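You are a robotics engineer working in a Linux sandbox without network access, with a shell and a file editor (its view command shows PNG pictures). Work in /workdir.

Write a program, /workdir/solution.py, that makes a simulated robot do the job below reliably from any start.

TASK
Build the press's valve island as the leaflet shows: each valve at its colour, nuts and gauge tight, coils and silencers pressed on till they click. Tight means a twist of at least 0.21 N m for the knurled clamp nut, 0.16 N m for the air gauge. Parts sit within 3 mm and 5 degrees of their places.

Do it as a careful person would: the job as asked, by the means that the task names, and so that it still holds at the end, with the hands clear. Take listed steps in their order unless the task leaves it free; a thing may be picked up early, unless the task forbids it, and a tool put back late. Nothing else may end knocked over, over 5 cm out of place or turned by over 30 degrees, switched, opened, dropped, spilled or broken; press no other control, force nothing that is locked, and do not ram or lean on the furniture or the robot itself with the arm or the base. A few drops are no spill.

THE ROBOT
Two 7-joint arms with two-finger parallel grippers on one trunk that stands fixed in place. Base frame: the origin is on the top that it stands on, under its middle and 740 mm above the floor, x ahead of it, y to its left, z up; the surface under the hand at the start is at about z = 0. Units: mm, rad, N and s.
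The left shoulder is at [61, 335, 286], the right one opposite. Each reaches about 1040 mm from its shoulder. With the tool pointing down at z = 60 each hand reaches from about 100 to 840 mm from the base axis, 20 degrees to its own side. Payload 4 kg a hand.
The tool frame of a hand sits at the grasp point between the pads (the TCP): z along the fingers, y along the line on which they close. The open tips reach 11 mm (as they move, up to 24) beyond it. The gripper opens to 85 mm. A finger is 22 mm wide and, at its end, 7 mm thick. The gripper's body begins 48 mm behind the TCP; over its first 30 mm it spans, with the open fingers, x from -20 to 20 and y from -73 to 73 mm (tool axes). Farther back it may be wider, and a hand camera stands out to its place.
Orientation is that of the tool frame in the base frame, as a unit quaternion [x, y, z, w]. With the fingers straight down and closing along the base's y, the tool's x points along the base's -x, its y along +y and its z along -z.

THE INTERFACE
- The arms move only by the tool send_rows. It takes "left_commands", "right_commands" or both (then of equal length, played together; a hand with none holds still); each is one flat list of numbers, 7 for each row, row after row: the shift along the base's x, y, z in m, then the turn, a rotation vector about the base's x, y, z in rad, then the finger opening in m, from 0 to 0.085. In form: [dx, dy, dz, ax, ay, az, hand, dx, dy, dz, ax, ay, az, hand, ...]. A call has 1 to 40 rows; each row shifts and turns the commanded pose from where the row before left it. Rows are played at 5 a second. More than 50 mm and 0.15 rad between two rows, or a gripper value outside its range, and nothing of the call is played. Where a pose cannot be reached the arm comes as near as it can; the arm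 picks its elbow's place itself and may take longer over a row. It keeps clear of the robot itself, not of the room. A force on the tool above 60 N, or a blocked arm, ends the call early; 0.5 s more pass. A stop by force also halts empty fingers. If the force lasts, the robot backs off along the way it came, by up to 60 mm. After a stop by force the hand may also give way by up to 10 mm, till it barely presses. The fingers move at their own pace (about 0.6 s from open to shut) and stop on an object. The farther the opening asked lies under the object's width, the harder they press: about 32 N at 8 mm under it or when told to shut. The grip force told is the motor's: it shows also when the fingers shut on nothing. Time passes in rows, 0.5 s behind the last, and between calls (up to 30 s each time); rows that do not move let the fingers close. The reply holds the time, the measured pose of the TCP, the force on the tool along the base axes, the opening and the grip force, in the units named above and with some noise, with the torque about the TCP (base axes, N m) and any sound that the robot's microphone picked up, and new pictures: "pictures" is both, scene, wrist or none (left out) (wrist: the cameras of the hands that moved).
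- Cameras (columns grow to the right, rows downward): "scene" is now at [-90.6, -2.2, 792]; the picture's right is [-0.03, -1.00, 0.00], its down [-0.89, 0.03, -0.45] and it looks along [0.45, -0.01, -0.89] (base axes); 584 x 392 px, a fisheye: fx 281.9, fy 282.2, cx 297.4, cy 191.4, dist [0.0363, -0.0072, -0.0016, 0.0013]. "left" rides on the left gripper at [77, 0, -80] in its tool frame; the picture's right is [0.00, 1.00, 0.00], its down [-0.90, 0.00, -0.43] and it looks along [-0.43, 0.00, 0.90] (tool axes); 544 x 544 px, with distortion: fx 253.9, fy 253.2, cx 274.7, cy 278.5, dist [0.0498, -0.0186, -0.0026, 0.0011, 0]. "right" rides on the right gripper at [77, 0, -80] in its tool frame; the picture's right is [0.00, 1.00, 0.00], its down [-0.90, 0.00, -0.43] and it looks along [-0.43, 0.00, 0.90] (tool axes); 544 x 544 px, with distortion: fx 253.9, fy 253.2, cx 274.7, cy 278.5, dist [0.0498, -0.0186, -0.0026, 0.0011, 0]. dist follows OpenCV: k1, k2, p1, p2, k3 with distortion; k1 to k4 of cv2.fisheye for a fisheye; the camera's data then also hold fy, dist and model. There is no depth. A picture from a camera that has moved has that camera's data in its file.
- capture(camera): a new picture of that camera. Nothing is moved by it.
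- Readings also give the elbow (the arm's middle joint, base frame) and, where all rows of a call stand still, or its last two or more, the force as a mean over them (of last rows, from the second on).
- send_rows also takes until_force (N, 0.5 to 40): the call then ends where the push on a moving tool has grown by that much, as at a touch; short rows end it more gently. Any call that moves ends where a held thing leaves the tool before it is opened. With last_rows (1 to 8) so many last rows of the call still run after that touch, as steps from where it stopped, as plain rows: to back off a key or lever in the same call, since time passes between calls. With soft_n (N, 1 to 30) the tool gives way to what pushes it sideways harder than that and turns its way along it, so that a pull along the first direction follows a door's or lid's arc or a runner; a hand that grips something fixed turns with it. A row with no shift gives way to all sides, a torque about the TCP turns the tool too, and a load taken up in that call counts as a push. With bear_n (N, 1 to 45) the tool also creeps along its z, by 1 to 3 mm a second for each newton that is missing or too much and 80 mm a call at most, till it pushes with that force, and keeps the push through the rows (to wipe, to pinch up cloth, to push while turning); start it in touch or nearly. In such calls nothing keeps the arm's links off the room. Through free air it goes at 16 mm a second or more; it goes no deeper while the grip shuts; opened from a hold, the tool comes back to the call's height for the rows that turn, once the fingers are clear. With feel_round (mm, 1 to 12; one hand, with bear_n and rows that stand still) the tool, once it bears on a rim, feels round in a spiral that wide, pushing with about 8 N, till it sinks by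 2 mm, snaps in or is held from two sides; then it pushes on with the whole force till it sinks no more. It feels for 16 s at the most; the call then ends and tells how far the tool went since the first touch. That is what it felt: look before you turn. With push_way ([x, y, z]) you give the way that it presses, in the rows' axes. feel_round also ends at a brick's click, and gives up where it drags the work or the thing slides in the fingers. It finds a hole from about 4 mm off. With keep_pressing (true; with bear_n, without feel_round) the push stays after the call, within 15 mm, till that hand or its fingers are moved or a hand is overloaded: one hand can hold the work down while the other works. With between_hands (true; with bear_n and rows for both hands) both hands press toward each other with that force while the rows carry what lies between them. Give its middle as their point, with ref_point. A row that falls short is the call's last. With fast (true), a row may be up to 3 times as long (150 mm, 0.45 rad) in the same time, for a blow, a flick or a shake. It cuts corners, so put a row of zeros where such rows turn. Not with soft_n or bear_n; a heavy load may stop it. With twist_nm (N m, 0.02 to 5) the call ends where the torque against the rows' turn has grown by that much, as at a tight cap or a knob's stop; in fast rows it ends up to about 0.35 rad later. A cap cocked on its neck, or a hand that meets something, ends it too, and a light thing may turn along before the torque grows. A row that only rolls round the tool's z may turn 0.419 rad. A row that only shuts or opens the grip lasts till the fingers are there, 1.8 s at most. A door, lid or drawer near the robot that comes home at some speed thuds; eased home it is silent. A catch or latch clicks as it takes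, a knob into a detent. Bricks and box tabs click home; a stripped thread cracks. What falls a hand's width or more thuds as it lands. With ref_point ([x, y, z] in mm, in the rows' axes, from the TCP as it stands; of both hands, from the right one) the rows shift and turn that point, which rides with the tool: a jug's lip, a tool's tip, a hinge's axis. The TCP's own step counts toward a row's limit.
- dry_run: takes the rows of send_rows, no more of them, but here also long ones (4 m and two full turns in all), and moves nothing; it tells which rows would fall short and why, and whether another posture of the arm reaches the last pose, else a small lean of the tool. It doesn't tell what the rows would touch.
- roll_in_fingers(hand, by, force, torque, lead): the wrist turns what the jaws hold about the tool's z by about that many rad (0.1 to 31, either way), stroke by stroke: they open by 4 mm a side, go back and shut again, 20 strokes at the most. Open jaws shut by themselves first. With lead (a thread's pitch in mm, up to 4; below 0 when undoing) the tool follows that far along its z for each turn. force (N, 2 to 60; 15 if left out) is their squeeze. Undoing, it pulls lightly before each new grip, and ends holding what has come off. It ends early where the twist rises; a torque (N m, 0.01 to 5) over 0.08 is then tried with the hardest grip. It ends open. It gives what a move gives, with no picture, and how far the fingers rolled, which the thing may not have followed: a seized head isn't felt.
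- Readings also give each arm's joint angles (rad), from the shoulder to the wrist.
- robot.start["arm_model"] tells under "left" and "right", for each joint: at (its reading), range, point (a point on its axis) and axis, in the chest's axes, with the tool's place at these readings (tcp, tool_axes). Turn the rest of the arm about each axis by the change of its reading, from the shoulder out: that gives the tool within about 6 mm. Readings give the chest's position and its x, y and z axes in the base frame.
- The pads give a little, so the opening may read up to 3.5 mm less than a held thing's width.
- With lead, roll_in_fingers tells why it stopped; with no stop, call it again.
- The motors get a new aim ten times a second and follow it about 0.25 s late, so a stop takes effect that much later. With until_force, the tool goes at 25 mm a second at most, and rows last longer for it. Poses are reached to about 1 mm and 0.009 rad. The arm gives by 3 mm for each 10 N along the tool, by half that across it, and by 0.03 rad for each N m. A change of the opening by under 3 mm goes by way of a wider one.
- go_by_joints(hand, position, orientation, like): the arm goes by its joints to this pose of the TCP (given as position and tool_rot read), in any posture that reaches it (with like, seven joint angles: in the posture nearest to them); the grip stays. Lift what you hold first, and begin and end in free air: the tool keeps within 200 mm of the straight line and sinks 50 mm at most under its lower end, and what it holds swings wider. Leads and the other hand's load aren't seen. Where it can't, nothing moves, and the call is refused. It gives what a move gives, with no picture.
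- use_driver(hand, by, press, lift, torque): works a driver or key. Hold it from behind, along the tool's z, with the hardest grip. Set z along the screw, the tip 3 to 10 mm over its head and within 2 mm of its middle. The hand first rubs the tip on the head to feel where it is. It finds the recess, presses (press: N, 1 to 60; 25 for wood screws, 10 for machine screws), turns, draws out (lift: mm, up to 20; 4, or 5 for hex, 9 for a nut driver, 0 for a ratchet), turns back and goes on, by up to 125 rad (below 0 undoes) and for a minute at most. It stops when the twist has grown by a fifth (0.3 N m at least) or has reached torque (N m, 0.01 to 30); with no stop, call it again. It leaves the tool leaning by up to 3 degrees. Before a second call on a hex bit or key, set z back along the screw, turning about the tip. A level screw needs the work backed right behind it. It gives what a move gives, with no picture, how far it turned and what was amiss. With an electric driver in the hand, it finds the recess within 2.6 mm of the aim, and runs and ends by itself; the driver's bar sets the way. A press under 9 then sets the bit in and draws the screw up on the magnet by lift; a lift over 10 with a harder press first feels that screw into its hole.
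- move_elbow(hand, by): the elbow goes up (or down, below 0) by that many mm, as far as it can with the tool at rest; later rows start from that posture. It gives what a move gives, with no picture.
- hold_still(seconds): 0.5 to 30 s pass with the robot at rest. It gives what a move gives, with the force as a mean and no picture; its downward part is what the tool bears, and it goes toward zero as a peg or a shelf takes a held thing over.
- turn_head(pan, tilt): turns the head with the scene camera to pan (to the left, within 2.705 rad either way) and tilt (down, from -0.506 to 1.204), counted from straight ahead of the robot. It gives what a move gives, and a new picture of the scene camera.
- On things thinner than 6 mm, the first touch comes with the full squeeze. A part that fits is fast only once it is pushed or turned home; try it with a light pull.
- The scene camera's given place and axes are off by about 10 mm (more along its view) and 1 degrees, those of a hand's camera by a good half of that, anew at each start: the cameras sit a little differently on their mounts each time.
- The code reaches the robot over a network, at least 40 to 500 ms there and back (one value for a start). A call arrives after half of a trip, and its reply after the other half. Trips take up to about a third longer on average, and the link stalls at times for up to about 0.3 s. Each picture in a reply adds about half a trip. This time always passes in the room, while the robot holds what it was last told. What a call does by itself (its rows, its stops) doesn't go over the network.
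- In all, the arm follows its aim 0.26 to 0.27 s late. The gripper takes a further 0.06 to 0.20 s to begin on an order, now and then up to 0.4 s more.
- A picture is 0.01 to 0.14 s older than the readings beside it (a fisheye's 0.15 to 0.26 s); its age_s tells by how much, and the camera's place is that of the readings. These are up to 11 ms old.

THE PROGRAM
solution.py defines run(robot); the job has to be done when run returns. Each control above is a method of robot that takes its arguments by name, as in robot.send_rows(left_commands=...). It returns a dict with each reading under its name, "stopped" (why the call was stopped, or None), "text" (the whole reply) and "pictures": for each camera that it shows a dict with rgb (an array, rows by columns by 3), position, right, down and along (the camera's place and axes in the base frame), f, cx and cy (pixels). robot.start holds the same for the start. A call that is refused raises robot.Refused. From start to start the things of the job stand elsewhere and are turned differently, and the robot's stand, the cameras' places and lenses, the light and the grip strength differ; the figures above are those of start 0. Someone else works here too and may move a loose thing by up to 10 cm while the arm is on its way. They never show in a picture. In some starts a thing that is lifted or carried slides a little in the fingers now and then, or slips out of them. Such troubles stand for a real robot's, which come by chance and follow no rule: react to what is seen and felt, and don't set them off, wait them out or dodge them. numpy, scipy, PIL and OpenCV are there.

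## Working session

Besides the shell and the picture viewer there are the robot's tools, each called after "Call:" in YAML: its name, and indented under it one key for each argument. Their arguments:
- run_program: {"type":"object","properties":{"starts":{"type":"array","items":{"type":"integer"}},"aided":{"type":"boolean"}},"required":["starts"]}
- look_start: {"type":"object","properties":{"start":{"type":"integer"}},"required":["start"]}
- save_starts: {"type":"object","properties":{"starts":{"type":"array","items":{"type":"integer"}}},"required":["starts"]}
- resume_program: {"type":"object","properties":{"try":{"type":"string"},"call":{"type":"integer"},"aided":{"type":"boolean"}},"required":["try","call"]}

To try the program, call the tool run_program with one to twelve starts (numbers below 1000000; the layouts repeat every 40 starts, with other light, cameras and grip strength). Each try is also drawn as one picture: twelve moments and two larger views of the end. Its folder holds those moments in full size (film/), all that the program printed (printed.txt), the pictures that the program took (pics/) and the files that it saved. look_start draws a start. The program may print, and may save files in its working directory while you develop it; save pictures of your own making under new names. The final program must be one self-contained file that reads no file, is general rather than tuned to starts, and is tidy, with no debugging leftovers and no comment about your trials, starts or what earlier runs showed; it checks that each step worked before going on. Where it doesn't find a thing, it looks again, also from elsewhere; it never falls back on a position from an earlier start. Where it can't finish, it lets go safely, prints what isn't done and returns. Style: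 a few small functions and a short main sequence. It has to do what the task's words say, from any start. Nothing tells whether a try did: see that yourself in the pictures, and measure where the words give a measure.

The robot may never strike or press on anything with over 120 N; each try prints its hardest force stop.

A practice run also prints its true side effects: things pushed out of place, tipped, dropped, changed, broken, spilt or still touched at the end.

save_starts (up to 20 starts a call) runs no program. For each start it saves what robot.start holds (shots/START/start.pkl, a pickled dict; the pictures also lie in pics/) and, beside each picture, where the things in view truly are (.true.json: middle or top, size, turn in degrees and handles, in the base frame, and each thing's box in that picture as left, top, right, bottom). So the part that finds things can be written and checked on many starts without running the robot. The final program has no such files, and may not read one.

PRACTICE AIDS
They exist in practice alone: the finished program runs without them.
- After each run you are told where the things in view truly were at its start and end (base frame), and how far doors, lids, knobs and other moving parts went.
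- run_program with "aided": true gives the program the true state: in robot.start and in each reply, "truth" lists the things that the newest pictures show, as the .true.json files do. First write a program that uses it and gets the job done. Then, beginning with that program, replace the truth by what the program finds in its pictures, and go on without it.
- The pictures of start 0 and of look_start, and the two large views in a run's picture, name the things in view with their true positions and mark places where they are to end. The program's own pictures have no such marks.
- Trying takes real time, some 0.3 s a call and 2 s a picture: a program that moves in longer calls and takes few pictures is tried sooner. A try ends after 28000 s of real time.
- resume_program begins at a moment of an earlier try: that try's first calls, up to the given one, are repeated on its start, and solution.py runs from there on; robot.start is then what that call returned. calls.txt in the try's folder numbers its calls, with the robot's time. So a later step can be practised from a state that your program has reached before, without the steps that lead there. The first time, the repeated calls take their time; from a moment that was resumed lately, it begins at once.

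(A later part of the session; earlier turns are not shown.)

Call:
run_program:
  starts: [49,62,69,44,45,48,50,54,55,58,61,64]

```text
start 49: the program ran to its end; ended at 1721 s after 544 calls; force stops 0; side effects: none; picture: runs/026_start49/film.png
truly, at the start (base frame, mm): throttle plate middle [98.0, -169.0, 6.0], turned 13.0 degrees; blue valve middle [259.0, 157.0, 24.0], turned 35.0 degrees; throttle plate middle [350.0, -93.0, 6.0], turned -88.0 degrees; red valve middle [261.0, 51.0, 24.0], turned -134.0 degrees; throttle plate middle [78.0, 152.0, 6.0], turned 69.0 degrees; green valve middle [136.0, 279.0, 24.0], turned 166.0 degrees; throttle plate middle [61.0, 70.0, 6.0], turned -91.0 degrees; yellow valve middle [353.0, 147.0, 24.0], turned -81.0 degrees; black clamp bar middle [465.0, 210.0, 5.0], turned 113.0 degrees; black coil middle [129.0, -485.0, 16.0], turned -160.0 degrees; black coil middle [189.0, -440.0, 16.0], turned -5.0 degrees; black coil middle [97.0, -587.0, 16.0], turned -175.0 degrees; black coil middle [328.0, -675.0, 16.0], turned 150.0 degrees; knurled clamp nut middle [384.0, -362.0, 7.0], turned 8.0 degrees; white silencer middle [273.0, -447.0, 8.0], turned -54.0 degrees; knurled clamp nut middle [368.0, -481.0, 7.0], turned 27.0 degrees
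truly, at the end (base frame, mm): throttle plate middle [225.0, -181.0, 40.0], turned 90.0 degrees; blue valve middle [226.0, -140.0, 70.0], turned -90.0 degrees; throttle plate middle [225.0, -140.0, 40.0], turned -90.0 degrees; red valve middle [225.0, -179.0, 70.0], turned -90.0 degrees; throttle plate middle [225.0, -220.0, 40.0], turned 90.0 degrees; green valve middle [225.0, -220.0, 70.0], turned -90.0 degrees; throttle plate middle [225.0, -260.0, 40.0], turned 90.0 degrees; yellow valve middle [225.0, -260.0, 70.0], turned -90.0 degrees; black clamp bar middle [212.0, -199.0, 79.0], turned 90.0 degrees; black coil middle [239.0, -260.0, 90.0], turned -56.0 degrees; black coil middle [239.0, -220.0, 90.0], turned 85.0 degrees; black coil middle [239.0, -180.0, 90.0], turned -56.0 degrees; black coil middle [240.0, -140.0, 90.0], turned -45.0 degrees; knurled clamp nut middle [211.0, -100.0, 91.0], turned 157.0 degrees; white silencer middle [200.0, -358.0, 60.0], turned -92.0 degrees; knurled clamp nut middle [211.0, -300.0, 91.0], turned 32.0 degrees
The valve island is built.
twist gauge 0.25; twist p nut 0.10 0.06; twist p nut 0.10 0.05; 18 fitted ['4:#139 no hand can get there', '7:#213 the robot refused: it found no way there', '9:#265 no hand can get there', '11:#337 it does not sit right', '11:#363 it does not sit right', '17:#472 no hand can get there']
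sim 1721 s, real 1849 s, cpu 71 s, calls 541

start 62: the program ran to its end; ended at 1854 s after 570 calls; force stops 0; side effects: none; picture: runs/026_start62/film.png
truly, at the start (base frame, mm): throttle plate middle [321.0, 417.0, 6.0], turned 8.0 degrees; blue valve middle [507.0, 489.0, 24.0], turned 101.0 degrees; red valve middle [366.0, 296.0, 24.0], turned -116.0 degrees; throttle plate middle [566.0, 337.0, 6.0], turned -41.0 degrees; green valve middle [402.0, 579.0, 24.0], turned 66.0 degrees; throttle plate middle [109.0, 218.0, 6.0], turned 115.0 degrees; yellow valve middle [415.0, 350.0, 24.0], turned 93.0 degrees; black clamp bar middle [149.0, 428.0, 5.0], turned 6.0 degrees; black coil middle [190.0, -190.0, 16.0], turned -10.0 degrees; black coil middle [115.0, -246.0, 16.0], turned 142.0 degrees; black coil middle [234.0, -230.0, 16.0], turned -125.0 degrees; black coil middle [176.0, -354.0, 16.0], turned -46.0 degrees; knurled clamp nut middle [391.0, -124.0, 7.0], turned 48.0 degrees; white silencer middle [416.0, -236.0, 24.0], turned -91.0 degrees; knurled clamp nut middle [460.0, -301.0, 7.0], turned 33.0 degrees; white silencer middle [355.0, -270.0, 28.0], turned -90.0 degrees
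truly, at the end (base frame, mm): blue valve middle [275.0, 110.0, 70.0], turned -91.0 degrees; throttle plate middle [275.0, -11.0, 40.0], turned -90.0 degrees; red valve middle [275.0, 70.0, 70.0], turned -90.0 degrees; throttle plate middle [276.0, 30.0, 40.0], turned -91.0 degrees; green valve middle [276.0, 30.0, 70.0], turned -89.0 degrees; yellow valve middle [275.0, -10.0, 70.0], turned -90.0 degrees; black clamp bar middle [261.0, 50.0, 79.0], turned -90.0 degrees; black coil middle [289.0, 110.0, 90.0], turned -10.0 degrees; black coil middle [289.0, -10.0, 90.0], turned 172.0 degrees; black coil middle [289.0, 70.0, 90.0], turned -38.0 degrees; black coil middle [290.0, 31.0, 90.0], turned 58.0 degrees; knurled clamp nut middle [261.0, 150.0, 91.0], turned 105.0 degrees; white silencer middle [300.0, -108.0, 60.0], turned -136.0 degrees; knurled clamp nut middle [261.0, -50.0, 91.0], turned 138.0 degrees; white silencer middle [250.0, -108.0, 60.0], turned -30.0 degrees; air gauge middle [275.0, 205.0, 54.0], turned -71.0 degrees
The valve island is built.
twist gauge 0.30; twist p nut 0.17 0.06; twist p nut 0.27 0.28; 18 fitted ['1:#81 it slipped out of the fingers', '3:#130 no hand can get there', '7:#228 it slipped out of the fingers', '7:#237 it does not sit right', '9:#296 no hand can get there', '9:#309 it has been moved', '11:#367 it slipped out of the fingers', '11:#377 it is the other way up', '11:#387 no hand can get there', '11:#422 it does not sit right']
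sim 1854 s, real 1875 s, cpu 78 s, calls 570

start 69: the program ran to its end; ended at 1547 s after 465 calls; force stops 0; side effects: none; picture: runs/026_start69/film.png
truly, at the start (base frame, mm): throttle plate middle [429.0, 157.0, 6.0], turned 1.0 degrees; blue valve middle [547.0, 421.0, 24.0], turned -147.0 degrees; throttle plate middle [174.0, 186.0, 6.0], turned -29.0 degrees; red valve middle [303.0, 383.0, 24.0], turned -91.0 degrees; throttle plate middle [187.0, 284.0, 6.0], turned 9.0 degrees; green valve middle [309.0, 458.0, 24.0], turned 97.0 degrees; throttle plate middle [110.0, 470.0, 6.0], turned 88.0 degrees; yellow valve middle [441.0, 391.0, 24.0], turned -169.0 degrees; black clamp bar middle [361.0, 270.0, 5.0], turned -5.0 degrees; black coil middle [206.0, -184.0, 16.0], turned 43.0 degrees; black coil middle [240.0, -281.0, 16.0], turned -135.0 degrees; black coil middle [177.0, -288.0, 16.0], turned -74.0 degrees; black coil middle [260.0, -345.0, 16.0], turned -25.0 degrees; knurled clamp nut middle [552.0, -170.0, 7.0], turned -145.0 degrees; white silencer middle [331.0, -116.0, 28.0], turned -51.0 degrees; knurled clamp nut middle [458.0, -319.0, 7.0], turned -136.0 degrees
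truly, at the end (base frame, mm): throttle plate middle [274.0, 70.0, 40.0], turned -90.0 degrees; blue valve middle [276.0, 110.0, 70.0], turned -91.0 degrees; throttle plate middle [274.0, 110.0, 40.0], turned -90.0 degrees; red valve middle [275.0, 70.0, 70.0], turned -90.0 degrees; throttle plate middle [276.0, 30.0, 40.0], turned -90.0 degrees; green valve middle [275.0, 30.0, 70.0], turned -89.0 degrees; throttle plate middle [274.0, -10.0, 40.0], turned -90.0 degrees; yellow valve middle [275.0, -10.0, 70.0], turned -90.0 degrees; black clamp bar middle [261.0, 51.0, 79.0], turned -90.0 degrees; black coil middle [290.0, 110.0, 90.0], turned -3.0 degrees; black coil middle [289.0, 70.0, 90.0], turned -30.0 degrees; black coil middle [289.0, 31.0, 90.0], turned 0.0 degrees; black coil middle [289.0, -11.0, 90.0], turned -146.0 degrees; knurled clamp nut middle [261.0, -50.0, 91.0], turned -137.0 degrees; white silencer middle [250.0, -108.0, 60.0], turned -34.0 degrees; knurled clamp nut middle [261.0, 150.0, 91.0], turned -38.0 degrees
The valve island is built.
twist gauge 0.34; twist p nut 0.24 0.26; twist p nut 0.28 0.18; 18 fitted ['1:#76 no hand can get there', '4:#140 it has been moved', '4:#150 no hand can get there', '14:#349 the robot refused: it found no way there', '17:#412 it has been moved']
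sim 1547 s, real 1716 s, cpu 69 s, calls 462

start 44: the program ran to its end; ended at 1554 s after 421 calls; force stops 0; side effects: none; picture: runs/026_start44/film.png
truly, at the start (base frame, mm): throttle plate middle [546.0, 385.0, 6.0], turned -176.0 degrees; blue valve middle [563.0, 469.0, 24.0], turned -117.0 degrees; throttle plate middle [382.0, 463.0, 6.0], turned 117.0 degrees; red valve middle [254.0, 371.0, 24.0], turned -88.0 degrees; throttle plate middle [461.0, 143.0, 6.0], turned 2.0 degrees; green valve middle [463.0, 359.0, 24.0], turned -116.0 degrees; throttle plate middle [210.0, 527.0, 6.0], turned -37.0 degrees; yellow valve middle [355.0, 376.0, 24.0], turned -86.0 degrees; black clamp bar middle [425.0, 255.0, 5.0], turned -2.0 degrees; black coil middle [290.0, -177.0, 16.0], turned 133.0 degrees; black coil middle [134.0, -144.0, 16.0], turned 141.0 degrees; black coil middle [225.0, -226.0, 16.0], turned -51.0 degrees; black coil middle [102.0, -251.0, 16.0], turned 10.0 degrees; knurled clamp nut middle [373.0, -98.0, 7.0], turned 62.0 degrees; white silencer middle [472.0, -30.0, 24.0], turned -170.0 degrees; knurled clamp nut middle [479.0, -210.0, 7.0], turned -60.0 degrees
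truly, at the end (base frame, mm): throttle plate middle [275.0, -10.0, 40.0], turned 90.0 degrees; blue valve middle [275.0, 110.0, 70.0], turned -90.0 degrees; throttle plate middle [274.0, 70.0, 40.0], turned 90.0 degrees; red valve middle [276.0, 69.0, 70.0], turned -90.0 degrees; throttle plate middle [275.0, 110.0, 40.0], turned 89.0 degrees; green valve middle [275.0, 30.0, 70.0], turned -90.0 degrees; throttle plate middle [275.0, 30.0, 40.0], turned -90.0 degrees; yellow valve middle [276.0, -11.0, 70.0], turned -90.0 degrees; black clamp bar middle [261.0, 51.0, 79.0], turned -90.0 degrees; black coil middle [289.0, 29.0, 90.0], turned -167.0 degrees; black coil middle [289.0, 110.0, 90.0], turned 141.0 degrees; black coil middle [290.0, 69.0, 90.0], turned 39.0 degrees; black coil middle [290.0, -11.0, 90.0], turned 40.0 degrees; knurled clamp nut middle [261.0, 150.0, 91.0], turned 75.0 degrees; white silencer middle [250.0, -108.0, 60.0], turned 174.0 degrees; knurled clamp nut middle [261.0, -50.0, 91.0], turned -27.0 degrees
The valve island is built.
twist gauge 0.25; twist p nut 0.09 -0.02; twist p nut 0.05 0.16; 18 fitted ['3:#109 it has been moved', '11:#287 it does not sit right']
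sim 1554 s, real 1691 s, cpu 68 s, calls 421

start 45: the program ran to its end; ended at 1527 s after 415 calls; force stops 0; side effects: none; picture: runs/026_start45/film.png
truly, at the start (base frame, mm): throttle plate middle [148.0, 271.0, 6.0], turned 29.0 degrees; blue valve middle [435.0, 341.0, 24.0], turned -61.0 degrees; throttle plate middle [250.0, 264.0, 6.0], turned -51.0 degrees; red valve middle [384.0, 121.0, 24.0], turned -51.0 degrees; throttle plate middle [429.0, 204.0, 6.0], turned 92.0 degrees; green valve middle [356.0, 347.0, 24.0], turned 45.0 degrees; throttle plate middle [110.0, 55.0, 6.0], turned -80.0 degrees; yellow valve middle [430.0, 258.0, 24.0], turned 92.0 degrees; black clamp bar middle [525.0, 325.0, 5.0], turned 72.0 degrees; black coil middle [172.0, -205.0, 16.0], turned -22.0 degrees; black coil middle [276.0, -374.0, 16.0], turned -115.0 degrees; black coil middle [266.0, -307.0, 16.0], turned -91.0 degrees; black coil middle [293.0, -462.0, 16.0], turned -47.0 degrees; knurled clamp nut middle [450.0, -239.0, 7.0], turned -1.0 degrees; white silencer middle [409.0, -307.0, 24.0], turned -47.0 degrees; knurled clamp nut middle [480.0, -420.0, 7.0], turned -16.0 degrees
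truly, at the end (base frame, mm): blue valve middle [275.0, 10.0, 70.0], turned -90.0 degrees; throttle plate middle [275.0, 10.0, 40.0], turned -90.0 degrees; red valve middle [275.0, -30.0, 70.0], turned -89.0 degrees; throttle plate middle [275.0, -30.0, 40.0], turned 90.0 degrees; green valve middle [275.0, -70.0, 70.0], turned -90.0 degrees; throttle plate middle [274.0, -70.0, 40.0], turned -90.0 degrees; yellow valve middle [275.0, -109.0, 70.0], turned -90.0 degrees; black clamp bar middle [261.0, -50.0, 79.0], turned 90.0 degrees; black coil middle [289.0, -29.0, 90.0], turned 24.0 degrees; black coil middle [289.0, -70.0, 90.0], turned 170.0 degrees; black coil middle [289.0, 10.0, 90.0], turned -2.0 degrees; black coil middle [289.0, -110.0, 90.0], turned -32.0 degrees; knurled clamp nut middle [261.0, 50.0, 91.0], turned 37.0 degrees; white silencer middle [300.0, -208.0, 60.0], turned -48.0 degrees; knurled clamp nut middle [261.0, -150.0, 91.0], turned 45.0 degrees; white silencer middle [250.0, -208.0, 60.0], turned -46.0 degrees
The valve island is built.
twist gauge 0.29; twist p nut 0.05 0.23; twist p nut 0.14 -0.05; 18 fitted []
sim 1527 s, real 1573 s, cpu 55 s, calls 415

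start 48: the program ran to its end; ended at 2001 s after 565 calls; force stops 0; side effects: none; picture: runs/026_start48/film.png
truly, at the start (base frame, mm): throttle plate middle [268.0, 256.0, 6.0], turned -98.0 degrees; blue valve middle [360.0, 156.0, 24.0], turned -77.0 degrees; throttle plate middle [109.0, 188.0, 6.0], turned -138.0 degrees; red valve middle [406.0, 92.0, 24.0], turned -72.0 degrees; throttle plate middle [372.0, -26.0, 6.0], turned 86.0 degrees; green valve middle [161.0, 365.0, 24.0], turned -87.0 degrees; throttle plate middle [518.0, 203.0, 6.0], turned 166.0 degrees; yellow valve middle [236.0, 165.0, 24.0], turned 83.0 degrees; black clamp bar middle [354.0, 441.0, 5.0], turned 12.0 degrees; black coil middle [74.0, -247.0, 16.0], turned 48.0 degrees; black coil middle [185.0, -426.0, 16.0], turned -86.0 degrees; black coil middle [210.0, -565.0, 16.0], turned 77.0 degrees; knurled clamp nut middle [453.0, -215.0, 7.0], turned -30.0 degrees; white silencer middle [395.0, -315.0, 24.0], turned 143.0 degrees; knurled clamp nut middle [369.0, -446.0, 7.0], turned 84.0 degrees; white silencer middle [248.0, -371.0, 24.0], turned -179.0 degrees
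truly, at the end (base frame, mm): throttle plate middle [226.0, -160.0, 40.0], turned -90.0 degrees; blue valve middle [225.0, -40.0, 70.0], turned -90.0 degrees; red valve middle [225.0, -80.0, 70.0], turned -90.0 degrees; green valve middle [226.0, -120.0, 70.0], turned -90.0 degrees; yellow valve middle [225.0, -160.0, 70.0], turned -91.0 degrees; black clamp bar middle [211.0, -99.0, 79.0], turned -90.0 degrees; black coil middle [239.0, -160.0, 90.0], turned -102.0 degrees; black coil middle [239.0, -80.0, 90.0], turned -130.0 degrees; black coil middle [240.0, -120.0, 90.0], turned 32.0 degrees; black coil middle [239.0, -40.0, 90.0], turned -104.0 degrees; knurled clamp nut middle [211.0, 0.0, 91.0], turned -67.0 degrees; white silencer middle [200.0, -258.0, 60.0], turned 128.0 degrees; knurled clamp nut middle [211.0, -200.0, 91.0], turned 117.0 degrees; white silencer middle [250.0, -258.0, 60.0], turned 179.0 degrees; air gauge middle [225.0, 55.0, 54.0], turned 120.0 degrees
The valve island is built.
twist gauge 0.30; twist p nut 0.08 0.26; twist p nut 0.10 0.01; 18 fitted ['0:#57 no hand can get there', '0:#92 it does not sit right', '2:#129 no hand can get there', '7:#232 no hand can get there', '11:#336 it does not sit right', '11:#362 it does not sit right', '14:#424 no hand can get there', '15:#460 the robot refused: it found no way there', '15:#470 no hand can get there']
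sim 2001 s, real 2112 s, cpu 77 s, calls 562

start 50: the program ran to its end; ended at 1762 s after 496 calls; force stops 0; side effects: none; picture: runs/026_start50/film.png
truly, at the start (base frame, mm): throttle plate middle [368.0, -87.0, 6.0], turned -115.0 degrees; blue valve middle [301.0, 220.0, 24.0], turned -41.0 degrees; throttle plate middle [173.0, 69.0, 6.0], turned -90.0 degrees; red valve middle [279.0, 53.0, 24.0], turned 14.0 degrees; throttle plate middle [299.0, 328.0, 6.0], turned 129.0 degrees; green valve middle [401.0, 254.0, 24.0], turned -14.0 degrees; throttle plate middle [331.0, 141.0, 6.0], turned 90.0 degrees; yellow valve middle [195.0, 160.0, 24.0], turned -77.0 degrees; black clamp bar middle [497.0, 236.0, 5.0], turned -117.0 degrees; black coil middle [118.0, -274.0, 16.0], turned 67.0 degrees; black coil middle [228.0, -519.0, 16.0], turned -79.0 degrees; black coil middle [19.0, -515.0, 16.0], turned 40.0 degrees; black coil middle [56.0, -648.0, 16.0], turned 103.0 degrees; knurled clamp nut middle [357.0, -373.0, 7.0], turned -154.0 degrees; white silencer middle [315.0, -280.0, 24.0], turned -120.0 degrees; knurled clamp nut middle [470.0, -451.0, 7.0], turned 22.0 degrees
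truly, at the end (base frame, mm): blue valve middle [225.0, -141.0, 70.0], turned -90.0 degrees; red valve middle [225.0, -180.0, 70.0], turned -89.0 degrees; throttle plate middle [226.0, -260.0, 40.0], turned 90.0 degrees; green valve middle [224.0, -219.0, 70.0], turned -90.0 degrees; yellow valve middle [225.0, -260.0, 70.0], turned -90.0 degrees; black clamp bar middle [211.0, -200.0, 79.0], turned 90.0 degrees; black coil middle [239.0, -260.0, 90.0], turned 82.0 degrees; black coil middle [239.0, -180.0, 90.0], turned 11.0 degrees; black coil middle [238.0, -219.0, 90.0], turned -171.0 degrees; black coil middle [239.0, -141.0, 90.0], turned -77.0 degrees; knurled clamp nut middle [211.0, -300.0, 91.0], turned -135.0 degrees; white silencer middle [250.0, -358.0, 60.0], turned -165.0 degrees; knurled clamp nut middle [211.0, -100.0, 91.0], turned 49.0 degrees; white silencer middle [200.0, -358.0, 60.0], turned -89.0 degrees; air gauge middle [225.0, -45.0, 54.0], turned -21.0 degrees
The valve island is built.
twist gauge 0.30; twist p nut 0.09 0.33; twist p nut 0.49 0.43; 18 fitted ['4:#135 no hand can get there', '11:#295 it does not sit right', '15:#392 the robot refused: it found no way there']
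sim 1761 s, real 1764 s, cpu 63 s, calls 493

start 54: the program ran to its end; ended at 1819 s after 546 calls; force stops 0; side effects: none; picture: runs/026_start54/film.png
truly, at the start (base frame, mm): throttle plate middle [247.0, 456.0, 6.0], turned 3.0 degrees; blue valve middle [448.0, 297.0, 24.0], turned -60.0 degrees; throttle plate middle [154.0, 191.0, 6.0], turned 118.0 degrees; red valve middle [381.0, 269.0, 24.0], turned -163.0 degrees; throttle plate middle [425.0, 167.0, 6.0], turned 132.0 degrees; green valve middle [382.0, 589.0, 24.0], turned 121.0 degrees; throttle plate middle [173.0, 288.0, 6.0], turned -102.0 degrees; yellow valve middle [313.0, 435.0, 24.0], turned -64.0 degrees; black clamp bar middle [523.0, 470.0, 5.0], turned 105.0 degrees; black coil middle [162.0, -136.0, 16.0], turned 132.0 degrees; black coil middle [103.0, -201.0, 16.0], turned 8.0 degrees; black coil middle [208.0, -300.0, 16.0], turned 57.0 degrees; black coil middle [183.0, -418.0, 16.0], turned -96.0 degrees; knurled clamp nut middle [411.0, -144.0, 7.0], turned 147.0 degrees; white silencer middle [328.0, -217.0, 24.0], turned 127.0 degrees; knurled clamp nut middle [481.0, -284.0, 7.0], turned -31.0 degrees
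truly, at the end (base frame, mm): blue valve middle [274.0, 110.0, 70.0], turned -90.0 degrees; red valve middle [275.0, 70.0, 70.0], turned -91.0 degrees; green valve middle [275.0, 30.0, 70.0], turned -91.0 degrees; throttle plate middle [275.0, -10.0, 40.0], turned -90.0 degrees; yellow valve middle [274.0, -10.0, 70.0], turned -90.0 degrees; black clamp bar middle [261.0, 51.0, 79.0], turned 90.0 degrees; black coil middle [288.0, 110.0, 90.0], turned 130.0 degrees; black coil middle [289.0, 70.0, 90.0], turned 67.0 degrees; black coil middle [288.0, -10.0, 90.0], turned -41.0 degrees; black coil middle [289.0, 30.0, 90.0], turned 145.0 degrees; knurled clamp nut middle [261.0, 150.0, 91.0], turned -100.0 degrees; white silencer middle [300.0, -108.0, 60.0], turned 98.0 degrees; knurled clamp nut middle [261.0, -50.0, 91.0], turned 33.0 degrees; white silencer middle [250.0, -108.0, 60.0], turned 135.0 degrees; air gauge middle [275.0, 205.0, 54.0], turned -84.0 degrees
The valve island is built.
twist gauge 0.32; twist p nut 0.27 0.15; twist p nut 0.09 0.19; 18 fitted ['4:#140 no hand can get there', '4:#145 it slipped out of the fingers', '9:#263 no hand can get there', '9:#276 no hand can get there', '13:#397 it slipped out of the fingers', '15:#446 no hand can get there']
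sim 1818 s, real 1818 s, cpu 76 s, calls 546

start 55: the program ran to its end; ended at 1751 s after 528 calls; force stops 0; side effects: none; picture: runs/026_start55/film.png
truly, at the start (base frame, mm): throttle plate middle [75.0, 234.0, 6.0], turned -58.0 degrees; blue valve middle [218.0, 190.0, 24.0], turned 134.0 degrees; throttle plate middle [471.0, 26.0, 6.0], turned 117.0 degrees; red valve middle [296.0, 113.0, 24.0], turned 6.0 degrees; throttle plate middle [176.0, 331.0, 6.0], turned 133.0 degrees; green valve middle [352.0, 276.0, 24.0], turned -10.0 degrees; throttle plate middle [489.0, -45.0, 6.0], turned -130.0 degrees; yellow valve middle [369.0, 107.0, 24.0], turned -69.0 degrees; black clamp bar middle [533.0, 190.0, 5.0], turned 65.0 degrees; black coil middle [165.0, -283.0, 16.0], turned -12.0 degrees; black coil middle [247.0, -398.0, 16.0], turned -139.0 degrees; black coil middle [286.0, -536.0, 16.0], turned -65.0 degrees; knurled clamp nut middle [428.0, -365.0, 7.0], turned 149.0 degrees; white silencer middle [304.0, -393.0, 24.0], turned -45.0 degrees; knurled clamp nut middle [513.0, -415.0, 7.0], turned -115.0 degrees; white silencer middle [309.0, -483.0, 24.0], turned -66.0 degrees
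truly, at the end (base frame, mm): blue valve middle [275.0, -90.0, 70.0], turned -90.0 degrees; throttle plate middle [274.0, -90.0, 40.0], turned 89.0 degrees; red valve middle [275.0, -130.0, 70.0], turned -90.0 degrees; green valve middle [275.0, -170.0, 70.0], turned -90.0 degrees; yellow valve middle [275.0, -210.0, 70.0], turned -90.0 degrees; black clamp bar middle [261.0, -149.0, 79.0], turned 90.0 degrees; black coil middle [289.0, -170.0, 90.0], turned 77.0 degrees; black coil middle [289.0, -210.0, 90.0], turned -66.0 degrees; black coil middle [289.0, -130.0, 90.0], turned -78.0 degrees; black coil middle [289.0, -90.0, 90.0], turned 70.0 degrees; knurled clamp nut middle [261.0, -250.0, 91.0], turned 155.0 degrees; white silencer middle [250.0, -308.0, 60.0], turned -30.0 degrees; knurled clamp nut middle [261.0, -50.0, 91.0], turned 32.0 degrees; white silencer middle [300.0, -308.0, 60.0], turned -83.0 degrees; air gauge middle [275.0, 5.0, 54.0], turned 76.0 degrees
The valve island is built.
twist gauge 0.27; twist p nut 0.13 0.25; twist p nut 0.04 0.34; 18 fitted ['0:#78 it does not sit right', '11:#273 it slipped out of the fingers', '15:#378 no hand can get there', '15:#394 it slipped out of the fingers', '15:#403 it does not sit right', '15:#414 no hand can get there', '15:#433 it slipped out of the fingers']
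sim 1751 s, real 1806 s, cpu 72 s, calls 528

start 58: the program ran to its end; ended at 2038 s after 645 calls; force stops 0; side effects: none; picture: runs/026_start58/film.png
truly, at the start (base frame, mm): throttle plate middle [466.0, 17.0, 6.0], turned -81.0 degrees; blue valve middle [155.0, 456.0, 24.0], turned 61.0 degrees; throttle plate middle [151.0, 358.0, 6.0], turned 126.0 degrees; red valve middle [501.0, 278.0, 24.0], turned -169.0 degrees; throttle plate middle [537.0, 457.0, 6.0], turned 133.0 degrees; green valve middle [293.0, 548.0, 24.0], turned -61.0 degrees; throttle plate middle [346.0, 341.0, 6.0], turned -43.0 degrees; yellow valve middle [357.0, 436.0, 24.0], turned 157.0 degrees; black clamp bar middle [469.0, 456.0, 5.0], turned 91.0 degrees; black coil middle [160.0, -29.0, 16.0], turned -97.0 degrees; black coil middle [366.0, -113.0, 16.0], turned 168.0 degrees; black coil middle [181.0, -296.0, 16.0], turned 168.0 degrees; black coil middle [211.0, -418.0, 16.0], turned -62.0 degrees; knurled clamp nut middle [506.0, -34.0, 7.0], turned -103.0 degrees; white silencer middle [304.0, -165.0, 8.0], turned -88.0 degrees; knurled clamp nut middle [500.0, -180.0, 7.0], turned 22.0 degrees
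truly, at the end (base frame, mm): blue valve middle [275.0, 160.0, 70.0], turned -90.0 degrees; throttle plate middle [275.0, 41.0, 40.0], turned -90.0 degrees; red valve middle [275.0, 120.0, 70.0], turned -90.0 degrees; green valve middle [275.0, 81.0, 70.0], turned -90.0 degrees; throttle plate middle [275.0, 80.0, 40.0], turned -90.0 degrees; yellow valve middle [275.0, 41.0, 70.0], turned -90.0 degrees; black clamp bar middle [261.0, 99.0, 79.0], turned 90.0 degrees; black coil middle [289.0, 160.0, 90.0], turned -141.0 degrees; black coil middle [289.0, 120.0, 90.0], turned 138.0 degrees; black coil middle [289.0, 81.0, 90.0], turned -102.0 degrees; black coil middle [289.0, 40.0, 90.0], turned 178.0 degrees; knurled clamp nut middle [261.0, 200.0, 91.0], turned -69.0 degrees; white silencer middle [250.0, -58.0, 60.0], turned -148.0 degrees; knurled clamp nut middle [261.0, 0.0, 91.0], turned -71.0 degrees; white silencer middle [300.0, -58.0, 60.0], turned -156.0 degrees; air gauge middle [275.0, 255.0, 54.0], turned -86.0 degrees
The valve island is built.
twist gauge 0.31; twist p nut 0.08 0.26; twist p nut 0.08 0.23; 18 fitted ['3:#110 it has been moved', '4:#141 it slipped out of the fingers', '4:#154 the robot refused: it found no way there', '4:#160 the robot refused: it found no way there', '4:#167 the robot refused: it found no way there', '4:#173 the robot refused: it found no way there', '4:#185 no hand can get there', '8:#356 it slipped out of the fingers', '8:#368 it slipped out of the fingers', '8:#381 no hand can get there', '11:#479 it does not sit right', '14:#523 the robot refused: it found no way there']
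sim 2038 s, real 2090 s, cpu 95 s, calls 630

start 61: the program ran to its end; ended at 1801 s after 582 calls; force stops 0; side effects: none; picture: runs/026_start61/film.png
truly, at the start (base frame, mm): throttle plate middle [433.0, 101.0, 6.0], turned 89.0 degrees; blue valve middle [544.0, 498.0, 24.0], turned -148.0 degrees; throttle plate middle [87.0, 561.0, 6.0], turned 26.0 degrees; red valve middle [428.0, 309.0, 24.0], turned -93.0 degrees; throttle plate middle [181.0, 327.0, 6.0], turned -165.0 degrees; green valve middle [511.0, 572.0, 24.0], turned -91.0 degrees; throttle plate middle [178.0, 607.0, 6.0], turned -115.0 degrees; yellow valve middle [289.0, 532.0, 24.0], turned -75.0 degrees; black clamp bar middle [208.0, 463.0, 5.0], turned 178.0 degrees; black coil middle [238.0, -115.0, 16.0], turned -143.0 degrees; black coil middle [287.0, -160.0, 16.0], turned -167.0 degrees; black coil middle [176.0, -171.0, 16.0], turned -84.0 degrees; black coil middle [167.0, -302.0, 16.0], turned 88.0 degrees; knurled clamp nut middle [417.0, -13.0, 7.0], turned 69.0 degrees; white silencer middle [468.0, -29.0, 24.0], turned -74.0 degrees; knurled clamp nut middle [639.0, -77.0, 7.0], turned 78.0 degrees
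truly, at the end (base frame, mm): blue valve middle [275.0, 210.0, 70.0], turned -91.0 degrees; throttle plate middle [275.0, 90.0, 40.0], turned -90.0 degrees; red valve middle [275.0, 170.0, 70.0], turned -89.0 degrees; green valve middle [275.0, 130.0, 70.0], turned -91.0 degrees; yellow valve middle [276.0, 90.0, 70.0], turned -90.0 degrees; black clamp bar middle [262.0, 149.0, 79.0], turned 90.0 degrees; black coil middle [289.0, 170.0, 90.0], turned -69.0 degrees; black coil middle [289.0, 210.0, 90.0], turned 164.0 degrees; black coil middle [289.0, 130.0, 90.0], turned 7.0 degrees; black coil middle [290.0, 90.0, 90.0], turned -2.0 degrees; knurled clamp nut middle [261.0, 250.0, 91.0], turned 111.0 degrees; white silencer middle [250.0, -8.0, 60.0], turned -74.0 degrees; knurled clamp nut middle [261.0, 50.0, 91.0], turned 123.0 degrees; white silencer middle [300.0, -8.0, 60.0], turned -71.0 degrees; air gauge middle [275.0, 305.0, 54.0], turned -138.0 degrees
The valve island is built.
twist gauge 0.27; twist p nut 0.30 0.24; twist p nut 0.39 0.25; 18 fitted ['2:#99 it slipped out of the fingers', '5:#172 it slipped out of the fingers', '5:#186 no hand can get there', '5:#206 no hand can get there', '7:#265 it slipped out of the fingers', '7:#273 it does not sit right', '9:#326 no hand can get there', '13:#439 no hand can get there', '15:#485 the robot refused: it found no way there']
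sim 1801 s, real 1904 s, cpu 78 s, calls 577

start 64: the program ran to its end; ended at 1749 s after 530 calls; force stops 0; side effects: none; picture: runs/026_start64/film.png
truly, at the start (base frame, mm): throttle plate middle [340.0, -18.0, 6.0], turned -167.0 degrees; throttle plate middle [207.0, 663.0, 6.0], turned 105.0 degrees; red valve middle [422.0, 198.0, 24.0], turned -29.0 degrees; green valve middle [366.0, 491.0, 24.0], turned -125.0 degrees; throttle plate middle [27.0, 196.0, 6.0], turned -27.0 degrees; yellow valve middle [349.0, 403.0, 24.0], turned -107.0 degrees; black clamp bar middle [459.0, 493.0, 5.0], turned -80.0 degrees; black coil middle [87.0, -102.0, 16.0], turned -151.0 degrees; black coil middle [159.0, -167.0, 16.0], turned -80.0 degrees; black coil middle [239.0, -195.0, 16.0], turned -40.0 degrees; black coil middle [183.0, -413.0, 16.0], turned 87.0 degrees; knurled clamp nut middle [455.0, -45.0, 7.0], turned 44.0 degrees; white silencer middle [343.0, -88.0, 24.0], turned -76.0 degrees; knurled clamp nut middle [472.0, -263.0, 7.0], turned -70.0 degrees; white silencer middle [404.0, -239.0, 24.0], turned -57.0 degrees; air gauge middle [252.0, -288.0, 20.0], turned 90.0 degrees
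truly, at the end (base frame, mm): blue valve middle [226.0, 160.0, 70.0], turned -90.0 degrees; throttle plate middle [224.0, 120.0, 40.0], turned 90.0 degrees; red valve middle [225.0, 120.0, 70.0], turned -89.0 degrees; throttle plate middle [226.0, 79.0, 40.0], turned -90.0 degrees; green valve middle [226.0, 80.0, 70.0], turned -90.0 degrees; throttle plate middle [225.0, 40.0, 40.0], turned 91.0 degrees; yellow valve middle [225.0, 41.0, 70.0], turned -90.0 degrees; black clamp bar middle [211.0, 99.0, 79.0], turned -90.0 degrees; black coil middle [239.0, 80.0, 90.0], turned 180.0 degrees; black coil middle [239.0, 120.0, 90.0], turned -80.0 degrees; black coil middle [240.0, 160.0, 90.0], turned 140.0 degrees; black coil middle [239.0, 41.0, 90.0], turned 58.0 degrees; knurled clamp nut middle [211.0, 0.0, 91.0], turned 64.0 degrees; white silencer middle [250.0, -58.0, 60.0], turned -90.0 degrees; knurled clamp nut middle [211.0, 200.0, 91.0], turned -13.0 degrees; white silencer middle [200.0, -58.0, 60.0], turned 19.0 degrees
The valve island is built.
twist gauge 0.33; twist p nut 0.17 0.17; twist p nut 0.06 0.16; 18 fitted ['0:#54 it has been moved', '0:#85 it does not sit right', '11:#340 it does not sit right', '15:#408 it slipped out of the fingers', '15:#428 the hand does not get there', '15:#437 no hand can get there']
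sim 1749 s, real 1790 s, cpu 67 s, calls 530
```

```bash
cd /workdir; cat x_twist.py; for r in 023 024 025; do echo == $r; cat runs/${r}_start43/printed.txt | cut -c1-220 | head -70; done
```

```text
def run(robot):
    arm = Arm(robot, "right"); arm.opening = arm.gap
    def state():
        r = arm.stay(1, pictures="wrist")
        return [t["yaw"] for t in r["truth"] if "nut" in t["name"] and t["centre"][1] > 0]
    def series(r, k=4):
        return " ".join("%.2f" % x["right_torque"][2] for x in [r] + [arm.stay(1) for _ in range(k)])
    arm.set_fingers(0); T0 = arm.T; gone = 0
    for k in range(8):
        r = arm.send([[0, 0, 0.04, 0, 0, 0.1]] * 2); gone += 0.2
        print("%.0f deg" % np.degrees(gone), series(r, 3), state() if k % 2 else "")
    for k in range(22):
        r = arm.send([[0, 0, -0.01, 0, 0, -0.05]] * 2); gone -= 0.1
        print("%.0f deg" % np.degrees(gone), series(r), state() if k % 2 else "")
== 023
open -0.00+-0.02 [(100, 91.0, 44.0)]
shut 0.08+-0.05 [(100, 91.0, 44.0)] 27.2
-1 -1.1 deg 0.07+-0.02 [(100, 91.0, 44.0)]
-1 -3.0 deg 0.13+-0.04 [(100, 91.0, 42.0)]
-1 -4.5 deg 0.13+-0.03 [(100, 91.0, 41.0)]
-1 -6.1 deg 0.17+-0.07 [(100, 91.0, 39.0)]
-1 -8.3 deg 0.13+-0.02 [(100, 91.0, 37.0)]
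-1 -9.9 deg 0.13+-0.02 [(100, 91.0, 36.0)]
-1 -11.4 deg 0.13+-0.03 [(100, 91.0, 34.0)]
-1 -13.2 deg 0.13+-0.03 [(100, 91.0, 32.0)]
-1 -15.1 deg 0.12+-0.01 [(100, 91.0, 31.0)]
-1 -16.7 deg 0.14+-0.03 [(100, 91.0, 29.0)]
1 -15.8 deg 0.02+-0.04 [(100, 91.0, 29.0)]
1 -14.3 deg -0.03+-0.04 [(100, 91.0, 30.0)]
1 -12.9 deg -0.05+-0.08 [(100, 91.0, 30.0)]
1 -10.9 deg -0.04+-0.09 [(100, 91.0, 32.0)]
1 -9.2 deg -0.07+-0.06 [(100, 91.0, 34.0)]
1 -7.6 deg -0.03+-0.07 [(100, 91.0, 35.0)]
1 -5.5 deg -0.08+-0.05 [(100, 91.0, 37.0)]
1 -4.1 deg -0.03+-0.05 [(100, 91.0, 39.0)]
1 -2.2 deg -0.07+-0.07 [(100, 91.0, 41.0)]
1 -0.5 deg -0.08+-0.05 [(100, 91.0, 42.0)]
1 1.4 deg -0.06+-0.08 [(100, 91.0, 44.0)]
1 2.9 deg -0.02+-0.05 [(100, 91.0, 46.0)]
1 4.8 deg -0.03+-0.08 [(100, 91.0, 48.0)]
1 6.9 deg -0.02+-0.11 [(100, 91.0, 50.0)]
1 8.1 deg -0.03+-0.09 [(100, 91.0, 51.0)]
1 9.8 deg -0.02+-0.09 [(100, 91.0, 53.0)]
== 024
6 deg 0.39 0.10+-0.03 Fz 0 [(100, 91.0, 40.0), (-100, 91.0, -78.0)]  
11 deg 0.33 0.12+-0.05 Fz 1   
17 deg 0.31 0.14+-0.04 Fz -0   
23 deg 0.39 0.15+-0.04 Fz 1 [(100, 91.0, 24.0), (-100, 91.0, -78.0)]  
29 deg 0.39 0.13+-0.09 Fz 0   
34 deg 0.37 0.16+-0.10 Fz -4   
40 deg 0.22 0.05+-0.06 Fz -0 [(100, 91.0, 18.0), (-100, 91.0, -78.0)]  
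46 deg 0.13 -0.03+-0.07 Fz 0   
52 deg -0.08 -0.10+-0.04 Fz 1   
57 deg 0.26 0.12+-0.07 Fz 0 [(100, 91.0, 18.0), (-100, 91.0, -78.0)]  
63 deg 0.32 0.14+-0.09 Fz 1   
69 deg 0.31 0.13+-0.10 Fz 1   
74 deg 0.20 0.04+-0.11 Fz 3 [(100, 91.0, 18.0), (-100, 91.0, -78.0)]  
80 deg 0.02 -0.05+-0.06 Fz 1   
86 deg 0.26 0.06+-0.10 Fz 0   
92 deg 0.46 0.31+-0.09 Fz 0 [(100, 91.0, 18.0), (-100, 91.0, -78.0)]  
97 deg 0.32 0.16+-0.13 Fz 0   
103 deg 0.19 0.01+-0.10 Fz 1   
109 deg 0.07 -0.06+-0.06 Fz -0 [(100, 91.0, 18.0), (-100, 91.0, -78.0)]  
115 deg 0.16 0.04+-0.10 Fz -0   
120 deg 0.42 0.23+-0.10 Fz -0   
126 deg 0.32 0.15+-0.09 Fz 0 [(100, 91.0, 18.0), (-100, 91.0, -78.0)]  
132 deg 0.18 0.04+-0.08 Fz -0   
138 deg 0.09 -0.01+-0.09 Fz -1   
143 deg 0.07 -0.07+-0.07 Fz -0 [(100, 91.0, 18.0), (-100, 91.0, -78.0)]  
149 deg 0.22 0.15+-0.05 Fz -0   
155 deg 0.39 0.24+-0.04 Fz 0   
160 deg 0.31 0.22+-0.04 Fz -0 [(100, 91.0, 18.0), (-100, 91.0, -77.0)]  
166 deg 0.20 0.08+-0.07 Fz 0   
172 deg 0.11 0.05+-0.05 Fz -2   
[(100, 91.0, 18.0), (-100, 91.0, -77.0)]
== 025
11 deg -0.21 -0.17 -0.08 -0.12 
23 deg -0.24 -0.08 -0.11 0.05 [66.0]
34 deg -0.25 -0.11 -0.04 0.03 
46 deg -0.08 0.15 0.03 -0.09 [89.0]
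57 deg -0.22 0.02 -0.03 0.15 
69 deg -0.17 -0.15 -0.06 -0.03 [111.0]
80 deg -0.20 -0.03 0.02 0.02 
92 deg -0.18 -0.05 -0.01 -0.03 [134.0]
86 deg 0.16 0.06 0.12 0.08 0.06 
80 deg 0.22 0.00 0.04 0.01 0.09 [124.0]
74 deg 0.13 0.14 0.05 0.07 0.09 
69 deg 0.13 0.06 0.06 0.00 0.06 [113.0]
63 deg 0.17 0.10 0.10 0.11 0.11 
57 deg 0.14 0.11 0.18 0.01 0.00 [102.0]
52 deg 0.22 0.08 0.10 0.04 0.07 
46 deg 0.22 0.17 0.13 0.10 0.07 [91.0]
40 deg 0.27 0.16 0.09 0.10 0.14 
34 deg 0.23 -0.02 0.07 0.10 0.12 [79.0]
29 deg 0.27 0.18 0.07 0.07 0.05 
23 deg 0.20 0.13 0.13 0.09 0.07 [69.0]
17 deg 0.28 0.18 0.14 0.06 0.01 
11 deg 0.36 0.10 0.06 0.12 0.13 [57.0]
6 deg 0.21 0.07 0.08 -0.01 0.19 
-0 deg 0.30 0.24 0.14 0.07 0.06 [46.0]
-6 deg 0.33 0.18 0.10 0.09 0.07 
-11 deg 0.33 0.15 0.14 0.11 0.12 [35.0]
-17 deg 0.34 0.15 0.17 0.17 0.15 
-23 deg 0.36 0.15 0.15 0.17 0.13 [24.0]
-29 deg 0.36 0.16 0.05 0.17 0.11 
-34 deg 0.35 0.26 0.16 0.12 0.17 [18.0]
```

```bash
cd /workdir && cat brief.sh lg.sh; grep -n -A200 "FIT 10 " runs/026_start45/log.txt | grep -E "FIT|screw|onseat|held|TROUBLE" | cut -c1-260 | head -40; tail -32 runs/026_start45/log.txt | cut -c1-170
```

```text
# brief.sh RUN STEP [lines] : plans and troubles only
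awk -v k="$2" '/^FIT/{on=($2==k)} on' runs/$1/log.txt | grep "^FIT\|TROUBLE\|^ plan\|^ held\|DROP\|nudge.shift\|onseat\|^ exam\|push_home\|heard" | sed "s/the commanded pose now lies on the row's line, as far along as the tool got/TOUCH/; s/throttle //; s/clamp //; s/air //" | awk '/^ plan/{p=$0;next} {if(p)print p; p=""; print}' | cut -c1-${4:-140} | head -${3:-40}
# usage: lg.sh RUN FITSTEP [maxlines] [width] [from-pattern] : condensed log of one step
awk -v k="$2" '/^FIT/{on=($2==k)} on' runs/$1/log.txt | grep -A9999 "${5:-FIT}" | grep -v "travel.swing.*\] $\|settle.shift.* g[0-9.]* $\|set_fingers\|look.look\|let_go.shift" | sed "s/the commanded pose now lies on the row's line, as far along as the tool got/TOUCH/; s/gain, or is held from two sides; the commanded pose is now the measured one//; s/tool went since the first touch//; s/the twist at the wrist rose to the//; s/; the commanded pose is now the measured one//; s/force=15 torqu=0.3 lead=1.25//" | cut -c1-${4:-200} | head -${3:-40}
315:FIT 10 clamp nut call 223 t 720
330- held (260.5 49.9 124.8 y-45 t0) q0.99 in hand [0.5, -0.0, 21.3]
334- held (260.9 50.0 91.4 y-45 t0) q1.00 in hand [0.5, -0.0, 21.4]
335-   #237 803s l screw_home.screw n0 by=10.0 force=15 torqu=0.3 lead=1.25 (260.8 50.0 117.8 y132 t-0) F[-1, 0, 0] g41.4 ['fingers rolled: 10.001', 'strokes: 5']
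336-   #238 850s l screw_home.screw n0 by=10.0 force=15 torqu=0.3 lead=1.25 (261.1 49.6 116.2 y99 t-0) F[0, 0, -1] g41.4 ['fingers rolled: 10.001', 'strokes: 4']
337-   #239 906s l screw_home.screw n0 by=10.0 force=15 torqu=0.3 lead=1.25 (261.1 50.2 114.3 y-114 t-1) F[0, 0, 0] g41.4 ['fingers rolled: 10.001', 'strokes: 5']
339-   #241 914s l screw_home.screw n0 by=1.1615991236107488 force=15 torqu=0.3 lead=1.25 (261.0 50.1 113.8 y180 t-0) F[0, 1, 0] g41.4 ['fingers rolled: 1.169', 'strokes: 2']
343- onseat [0.0, 0.0, 0.8]
344-FIT 11 clamp nut call 244 t 918
361- held (260.6 -150.3 124.4 y90 t0) q0.97 in hand [0.3, -0.0, 20.4]
367- held (261.6 -150.5 90.6 y90 t0) q0.99 in hand [0.4, 0.0, 20.5]
368-   #262 998s r screw_home.screw n0 by=10.0 force=15 torqu=0.3 lead=1.25 (261.0 -149.8 115.6 y-78 t-0) F[0, 0, 0] g41.6 ['fingers rolled: 10.001', 'strokes: 4']
369-   #263 1047s r screw_home.screw n0 by=10.0 force=15 torqu=0.3 lead=1.25 (261.1 -149.9 113.6 y-111 t-1) F[0, 0, 0] g41.6 ['fingers rolled: 10.001', 'strokes: 5']
371-   #265 1096s r screw_home.screw n0 by=10.0 force=15 torqu=0.3 lead=1.25 (261.0 -150.1 113.0 y-143 t-0) F[0, 0, 1] g41.6 ['fingers rolled: 10.001', 'strokes: 5']
372-   #266 1149s r screw_home.screw n0 by=10.0 force=15 torqu=0.3 lead=1.25 (261.0 -150.0 111.3 y-10 t-0) F[0, 1, 0] g41.6 the twist at the wrist rose to the torque asked for['fingers rolled: 8.098', 'strokes: 5']
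376- onseat [-0.0, 0.0, -0.9]
377-FIT 12 clamp nut call 269 t 1154
381-   #273 1195s r screw_home.screw n0 by=10.0 force=15 torqu=0.3 lead=1.25 (261.0 49.8 109.6 y-86 t-1) F[0, -1, 0] g40.6 the twist at the wrist rose to the torque asked for['fingers rolled: 4.381', 'strokes: 4']
385- onseat [-0.1, 0.0, 0.7]
386-FIT 12 coil call 276 t 1199
404- held (289.3 9.8 124.7 y90 t0) q0.89 in hand [-0.2, 0.0, 13.7]
413- onseat [-0.0, -0.2, 0.4]
414-FIT 13 coil call 297 t 1261
427- held (289.0 -30.4 124.5 y45 t0) q0.95 in hand [0.3, -0.0, 20.6]
436- onseat [-0.1, 0.0, -0.2]
437-FIT 14 coil call 313 t 1298
450- held (288.8 -69.7 124.9 y-75 t0) q0.99 in hand [-1.9, 0.0, 21.1]
460- onseat [0.2, -0.1, 0.7]
461-FIT 15 coil call 330 t 1342
479- held (288.4 -109.8 125.2 y15 t0) q0.96 in hand [-0.3, -0.0, 20.3]
487- onseat [-0.1, 0.0, -0.9]
488-FIT 16 silencer call 350 t 1391
503- held (299.7 -207.4 124.9 y0 t0) q0.56 in hand [0.3, -0.0, 22.5]
509- onseat [-0.0, -0.1, -0.3]
510-FIT 17 silencer call 365 t 1428
   #384 1469s r open.set_fingers n3  (254.7 -204.1 151.1 y29 t-15) F[0, 0, 0] g49.9 
   #385 1472s r travel.swing n0  (274.5 105.1 147.9 y90 t-0) F[0, 0, 0] g49.9 q[1.1, 0.6, -0.0, 1.6, 0.0, 1.0, 0.4] 
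   #386 1476s r settle.shift n14 until=5 (275.3 104.5 80.7 y90 t-0) F[0, 0, 0] g49.9 
   #387 1477s r grip.set_fingers n3  (275.0 104.6 81.2 y90 t-0) F[0, 0, 0] g39.7 
   #388 1479s r  n4  (275.0 104.6 81.2 y90 t-0) F[-2, -1, 1] g39.7 
   #389 1480s r  n2  (275.0 104.6 81.2 y88 t-0) F[0, 0, 0] g39.7 
   #390 1482s r open.set_fingers n3  (275.0 104.6 81.2 y88 t-0) F[-1, 0, 0] g50.7 
   #391 1484s r rise.shift n3  (274.5 104.6 146.5 y88 t-0) F[0, 1, 0] g50.7 
   #392 1486s r open.set_fingers n3  (274.5 104.8 146.4 y88 t-0) F[0, 0, 0] g38.3 
   #393 1487s r settle.shift n2  (260.9 47.5 150.9 y90 t-0) F[0, 0, 0] g38.3 
   #394 1488s r settle.shift n1  (261.4 51.6 148.5 y90 t-0) F[1, 1, -1] g38.3 
   #395 1489s r settle.shift n1  (261.1 50.4 149.7 y90 t-0) F[0, 0, 0] g38.3 
   #396 1492s r settle.shift n8 until=5 (261.7 51.2 112.3 y90 t-0) F[0, 0, 0] g38.3 
   #397 1493s r settle.shift n1 until=5 (260.7 50.4 111.8 y90 t-0) F[0, 0, 0] g38.3 
   #398 1494s r settle.shift n1 until=5 (260.8 49.3 110.8 y90 t-0) F[0, 0, 1] g38.3 
   #399 1496s r grip.set_fingers n3  (261.0 49.5 111.0 y90 t-0) F[0, 0, 1] g27.2 
   #400 1498s r  n4  (261.0 49.5 111.0 y90 t-0) F[0, 1, 1] g27.2 
   #401 1499s r  n2  (260.9 49.5 110.9 y84 t-0) F[1, 0, 0] g27.2 
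   #402 1501s r  n2  (260.8 49.5 110.9 y79 t-0) F[0, 0, 1] g27.2 
   #403 1503s r open.set_fingers n3  (260.9 49.5 110.9 y78 t-0) F[0, 0, 1] g38.1 
   #404 1504s r rise.shift n2  (259.4 49.7 151.5 y78 t-0) F[-1, 0, 0] g38.1 
   #405 1506s r travel.swing n0  (261.0 -150.4 149.8 y45 t-0) F[1, 0, 0] g38.1 q[0.7, 0.2, 0.0, 2.3, -0.0, 0.7, 0.1] 
   #406 1509s r settle.shift n8 until=5 (260.5 -149.0 111.4 y45 t-0) F[0, 1, 1] g38.1 
   #407 1510s r settle.shift n1 until=5 (260.9 -150.1 111.7 y45 t-0) F[0, 0, 1] g38.1 
   #408 1512s r grip.set_fingers n3  (261.4 -149.5 111.8 y45 t-0) F[-2, 1, 2] g27.9 
   #409 1514s r  n4  (261.4 -149.5 111.7 y45 t-0) F[-1, 2, 0] g27.9 
   #410 1515s r  n2  (260.9 -150.0 111.7 y40 t-0) F[-1, 0, 0] g27.9 
   #411 1516s r  n2  (261.3 -149.8 111.6 y33 t-0) F[-2, 2, 3] g27.3 
   #412 1518s r open.set_fingers n3  (261.4 -150.8 110.5 y34 t-0) F[0, -1, -1] g38.5 
   #413 1520s r rise.shift n2  (260.9 -150.9 150.3 y34 t-0) F[0, 0, -1] g38.5 
   #414 1523s r travel.swing n0  (371.4 -409.2 236.2 y27 t-0) F[-1, 1, 0] g38.5 q[-0.2, 0.1, 0.1, 2.0, -0.0, 1.0, 0.7] 
   #415 1527s r travel.swing n0  (176.0 -650.1 339.8 y20 t-0) F[0, 0, 0] g38.5 q[-1.1, 0.1, 0.1, 1.7, -0.0, 1.4, 1.6] 
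```

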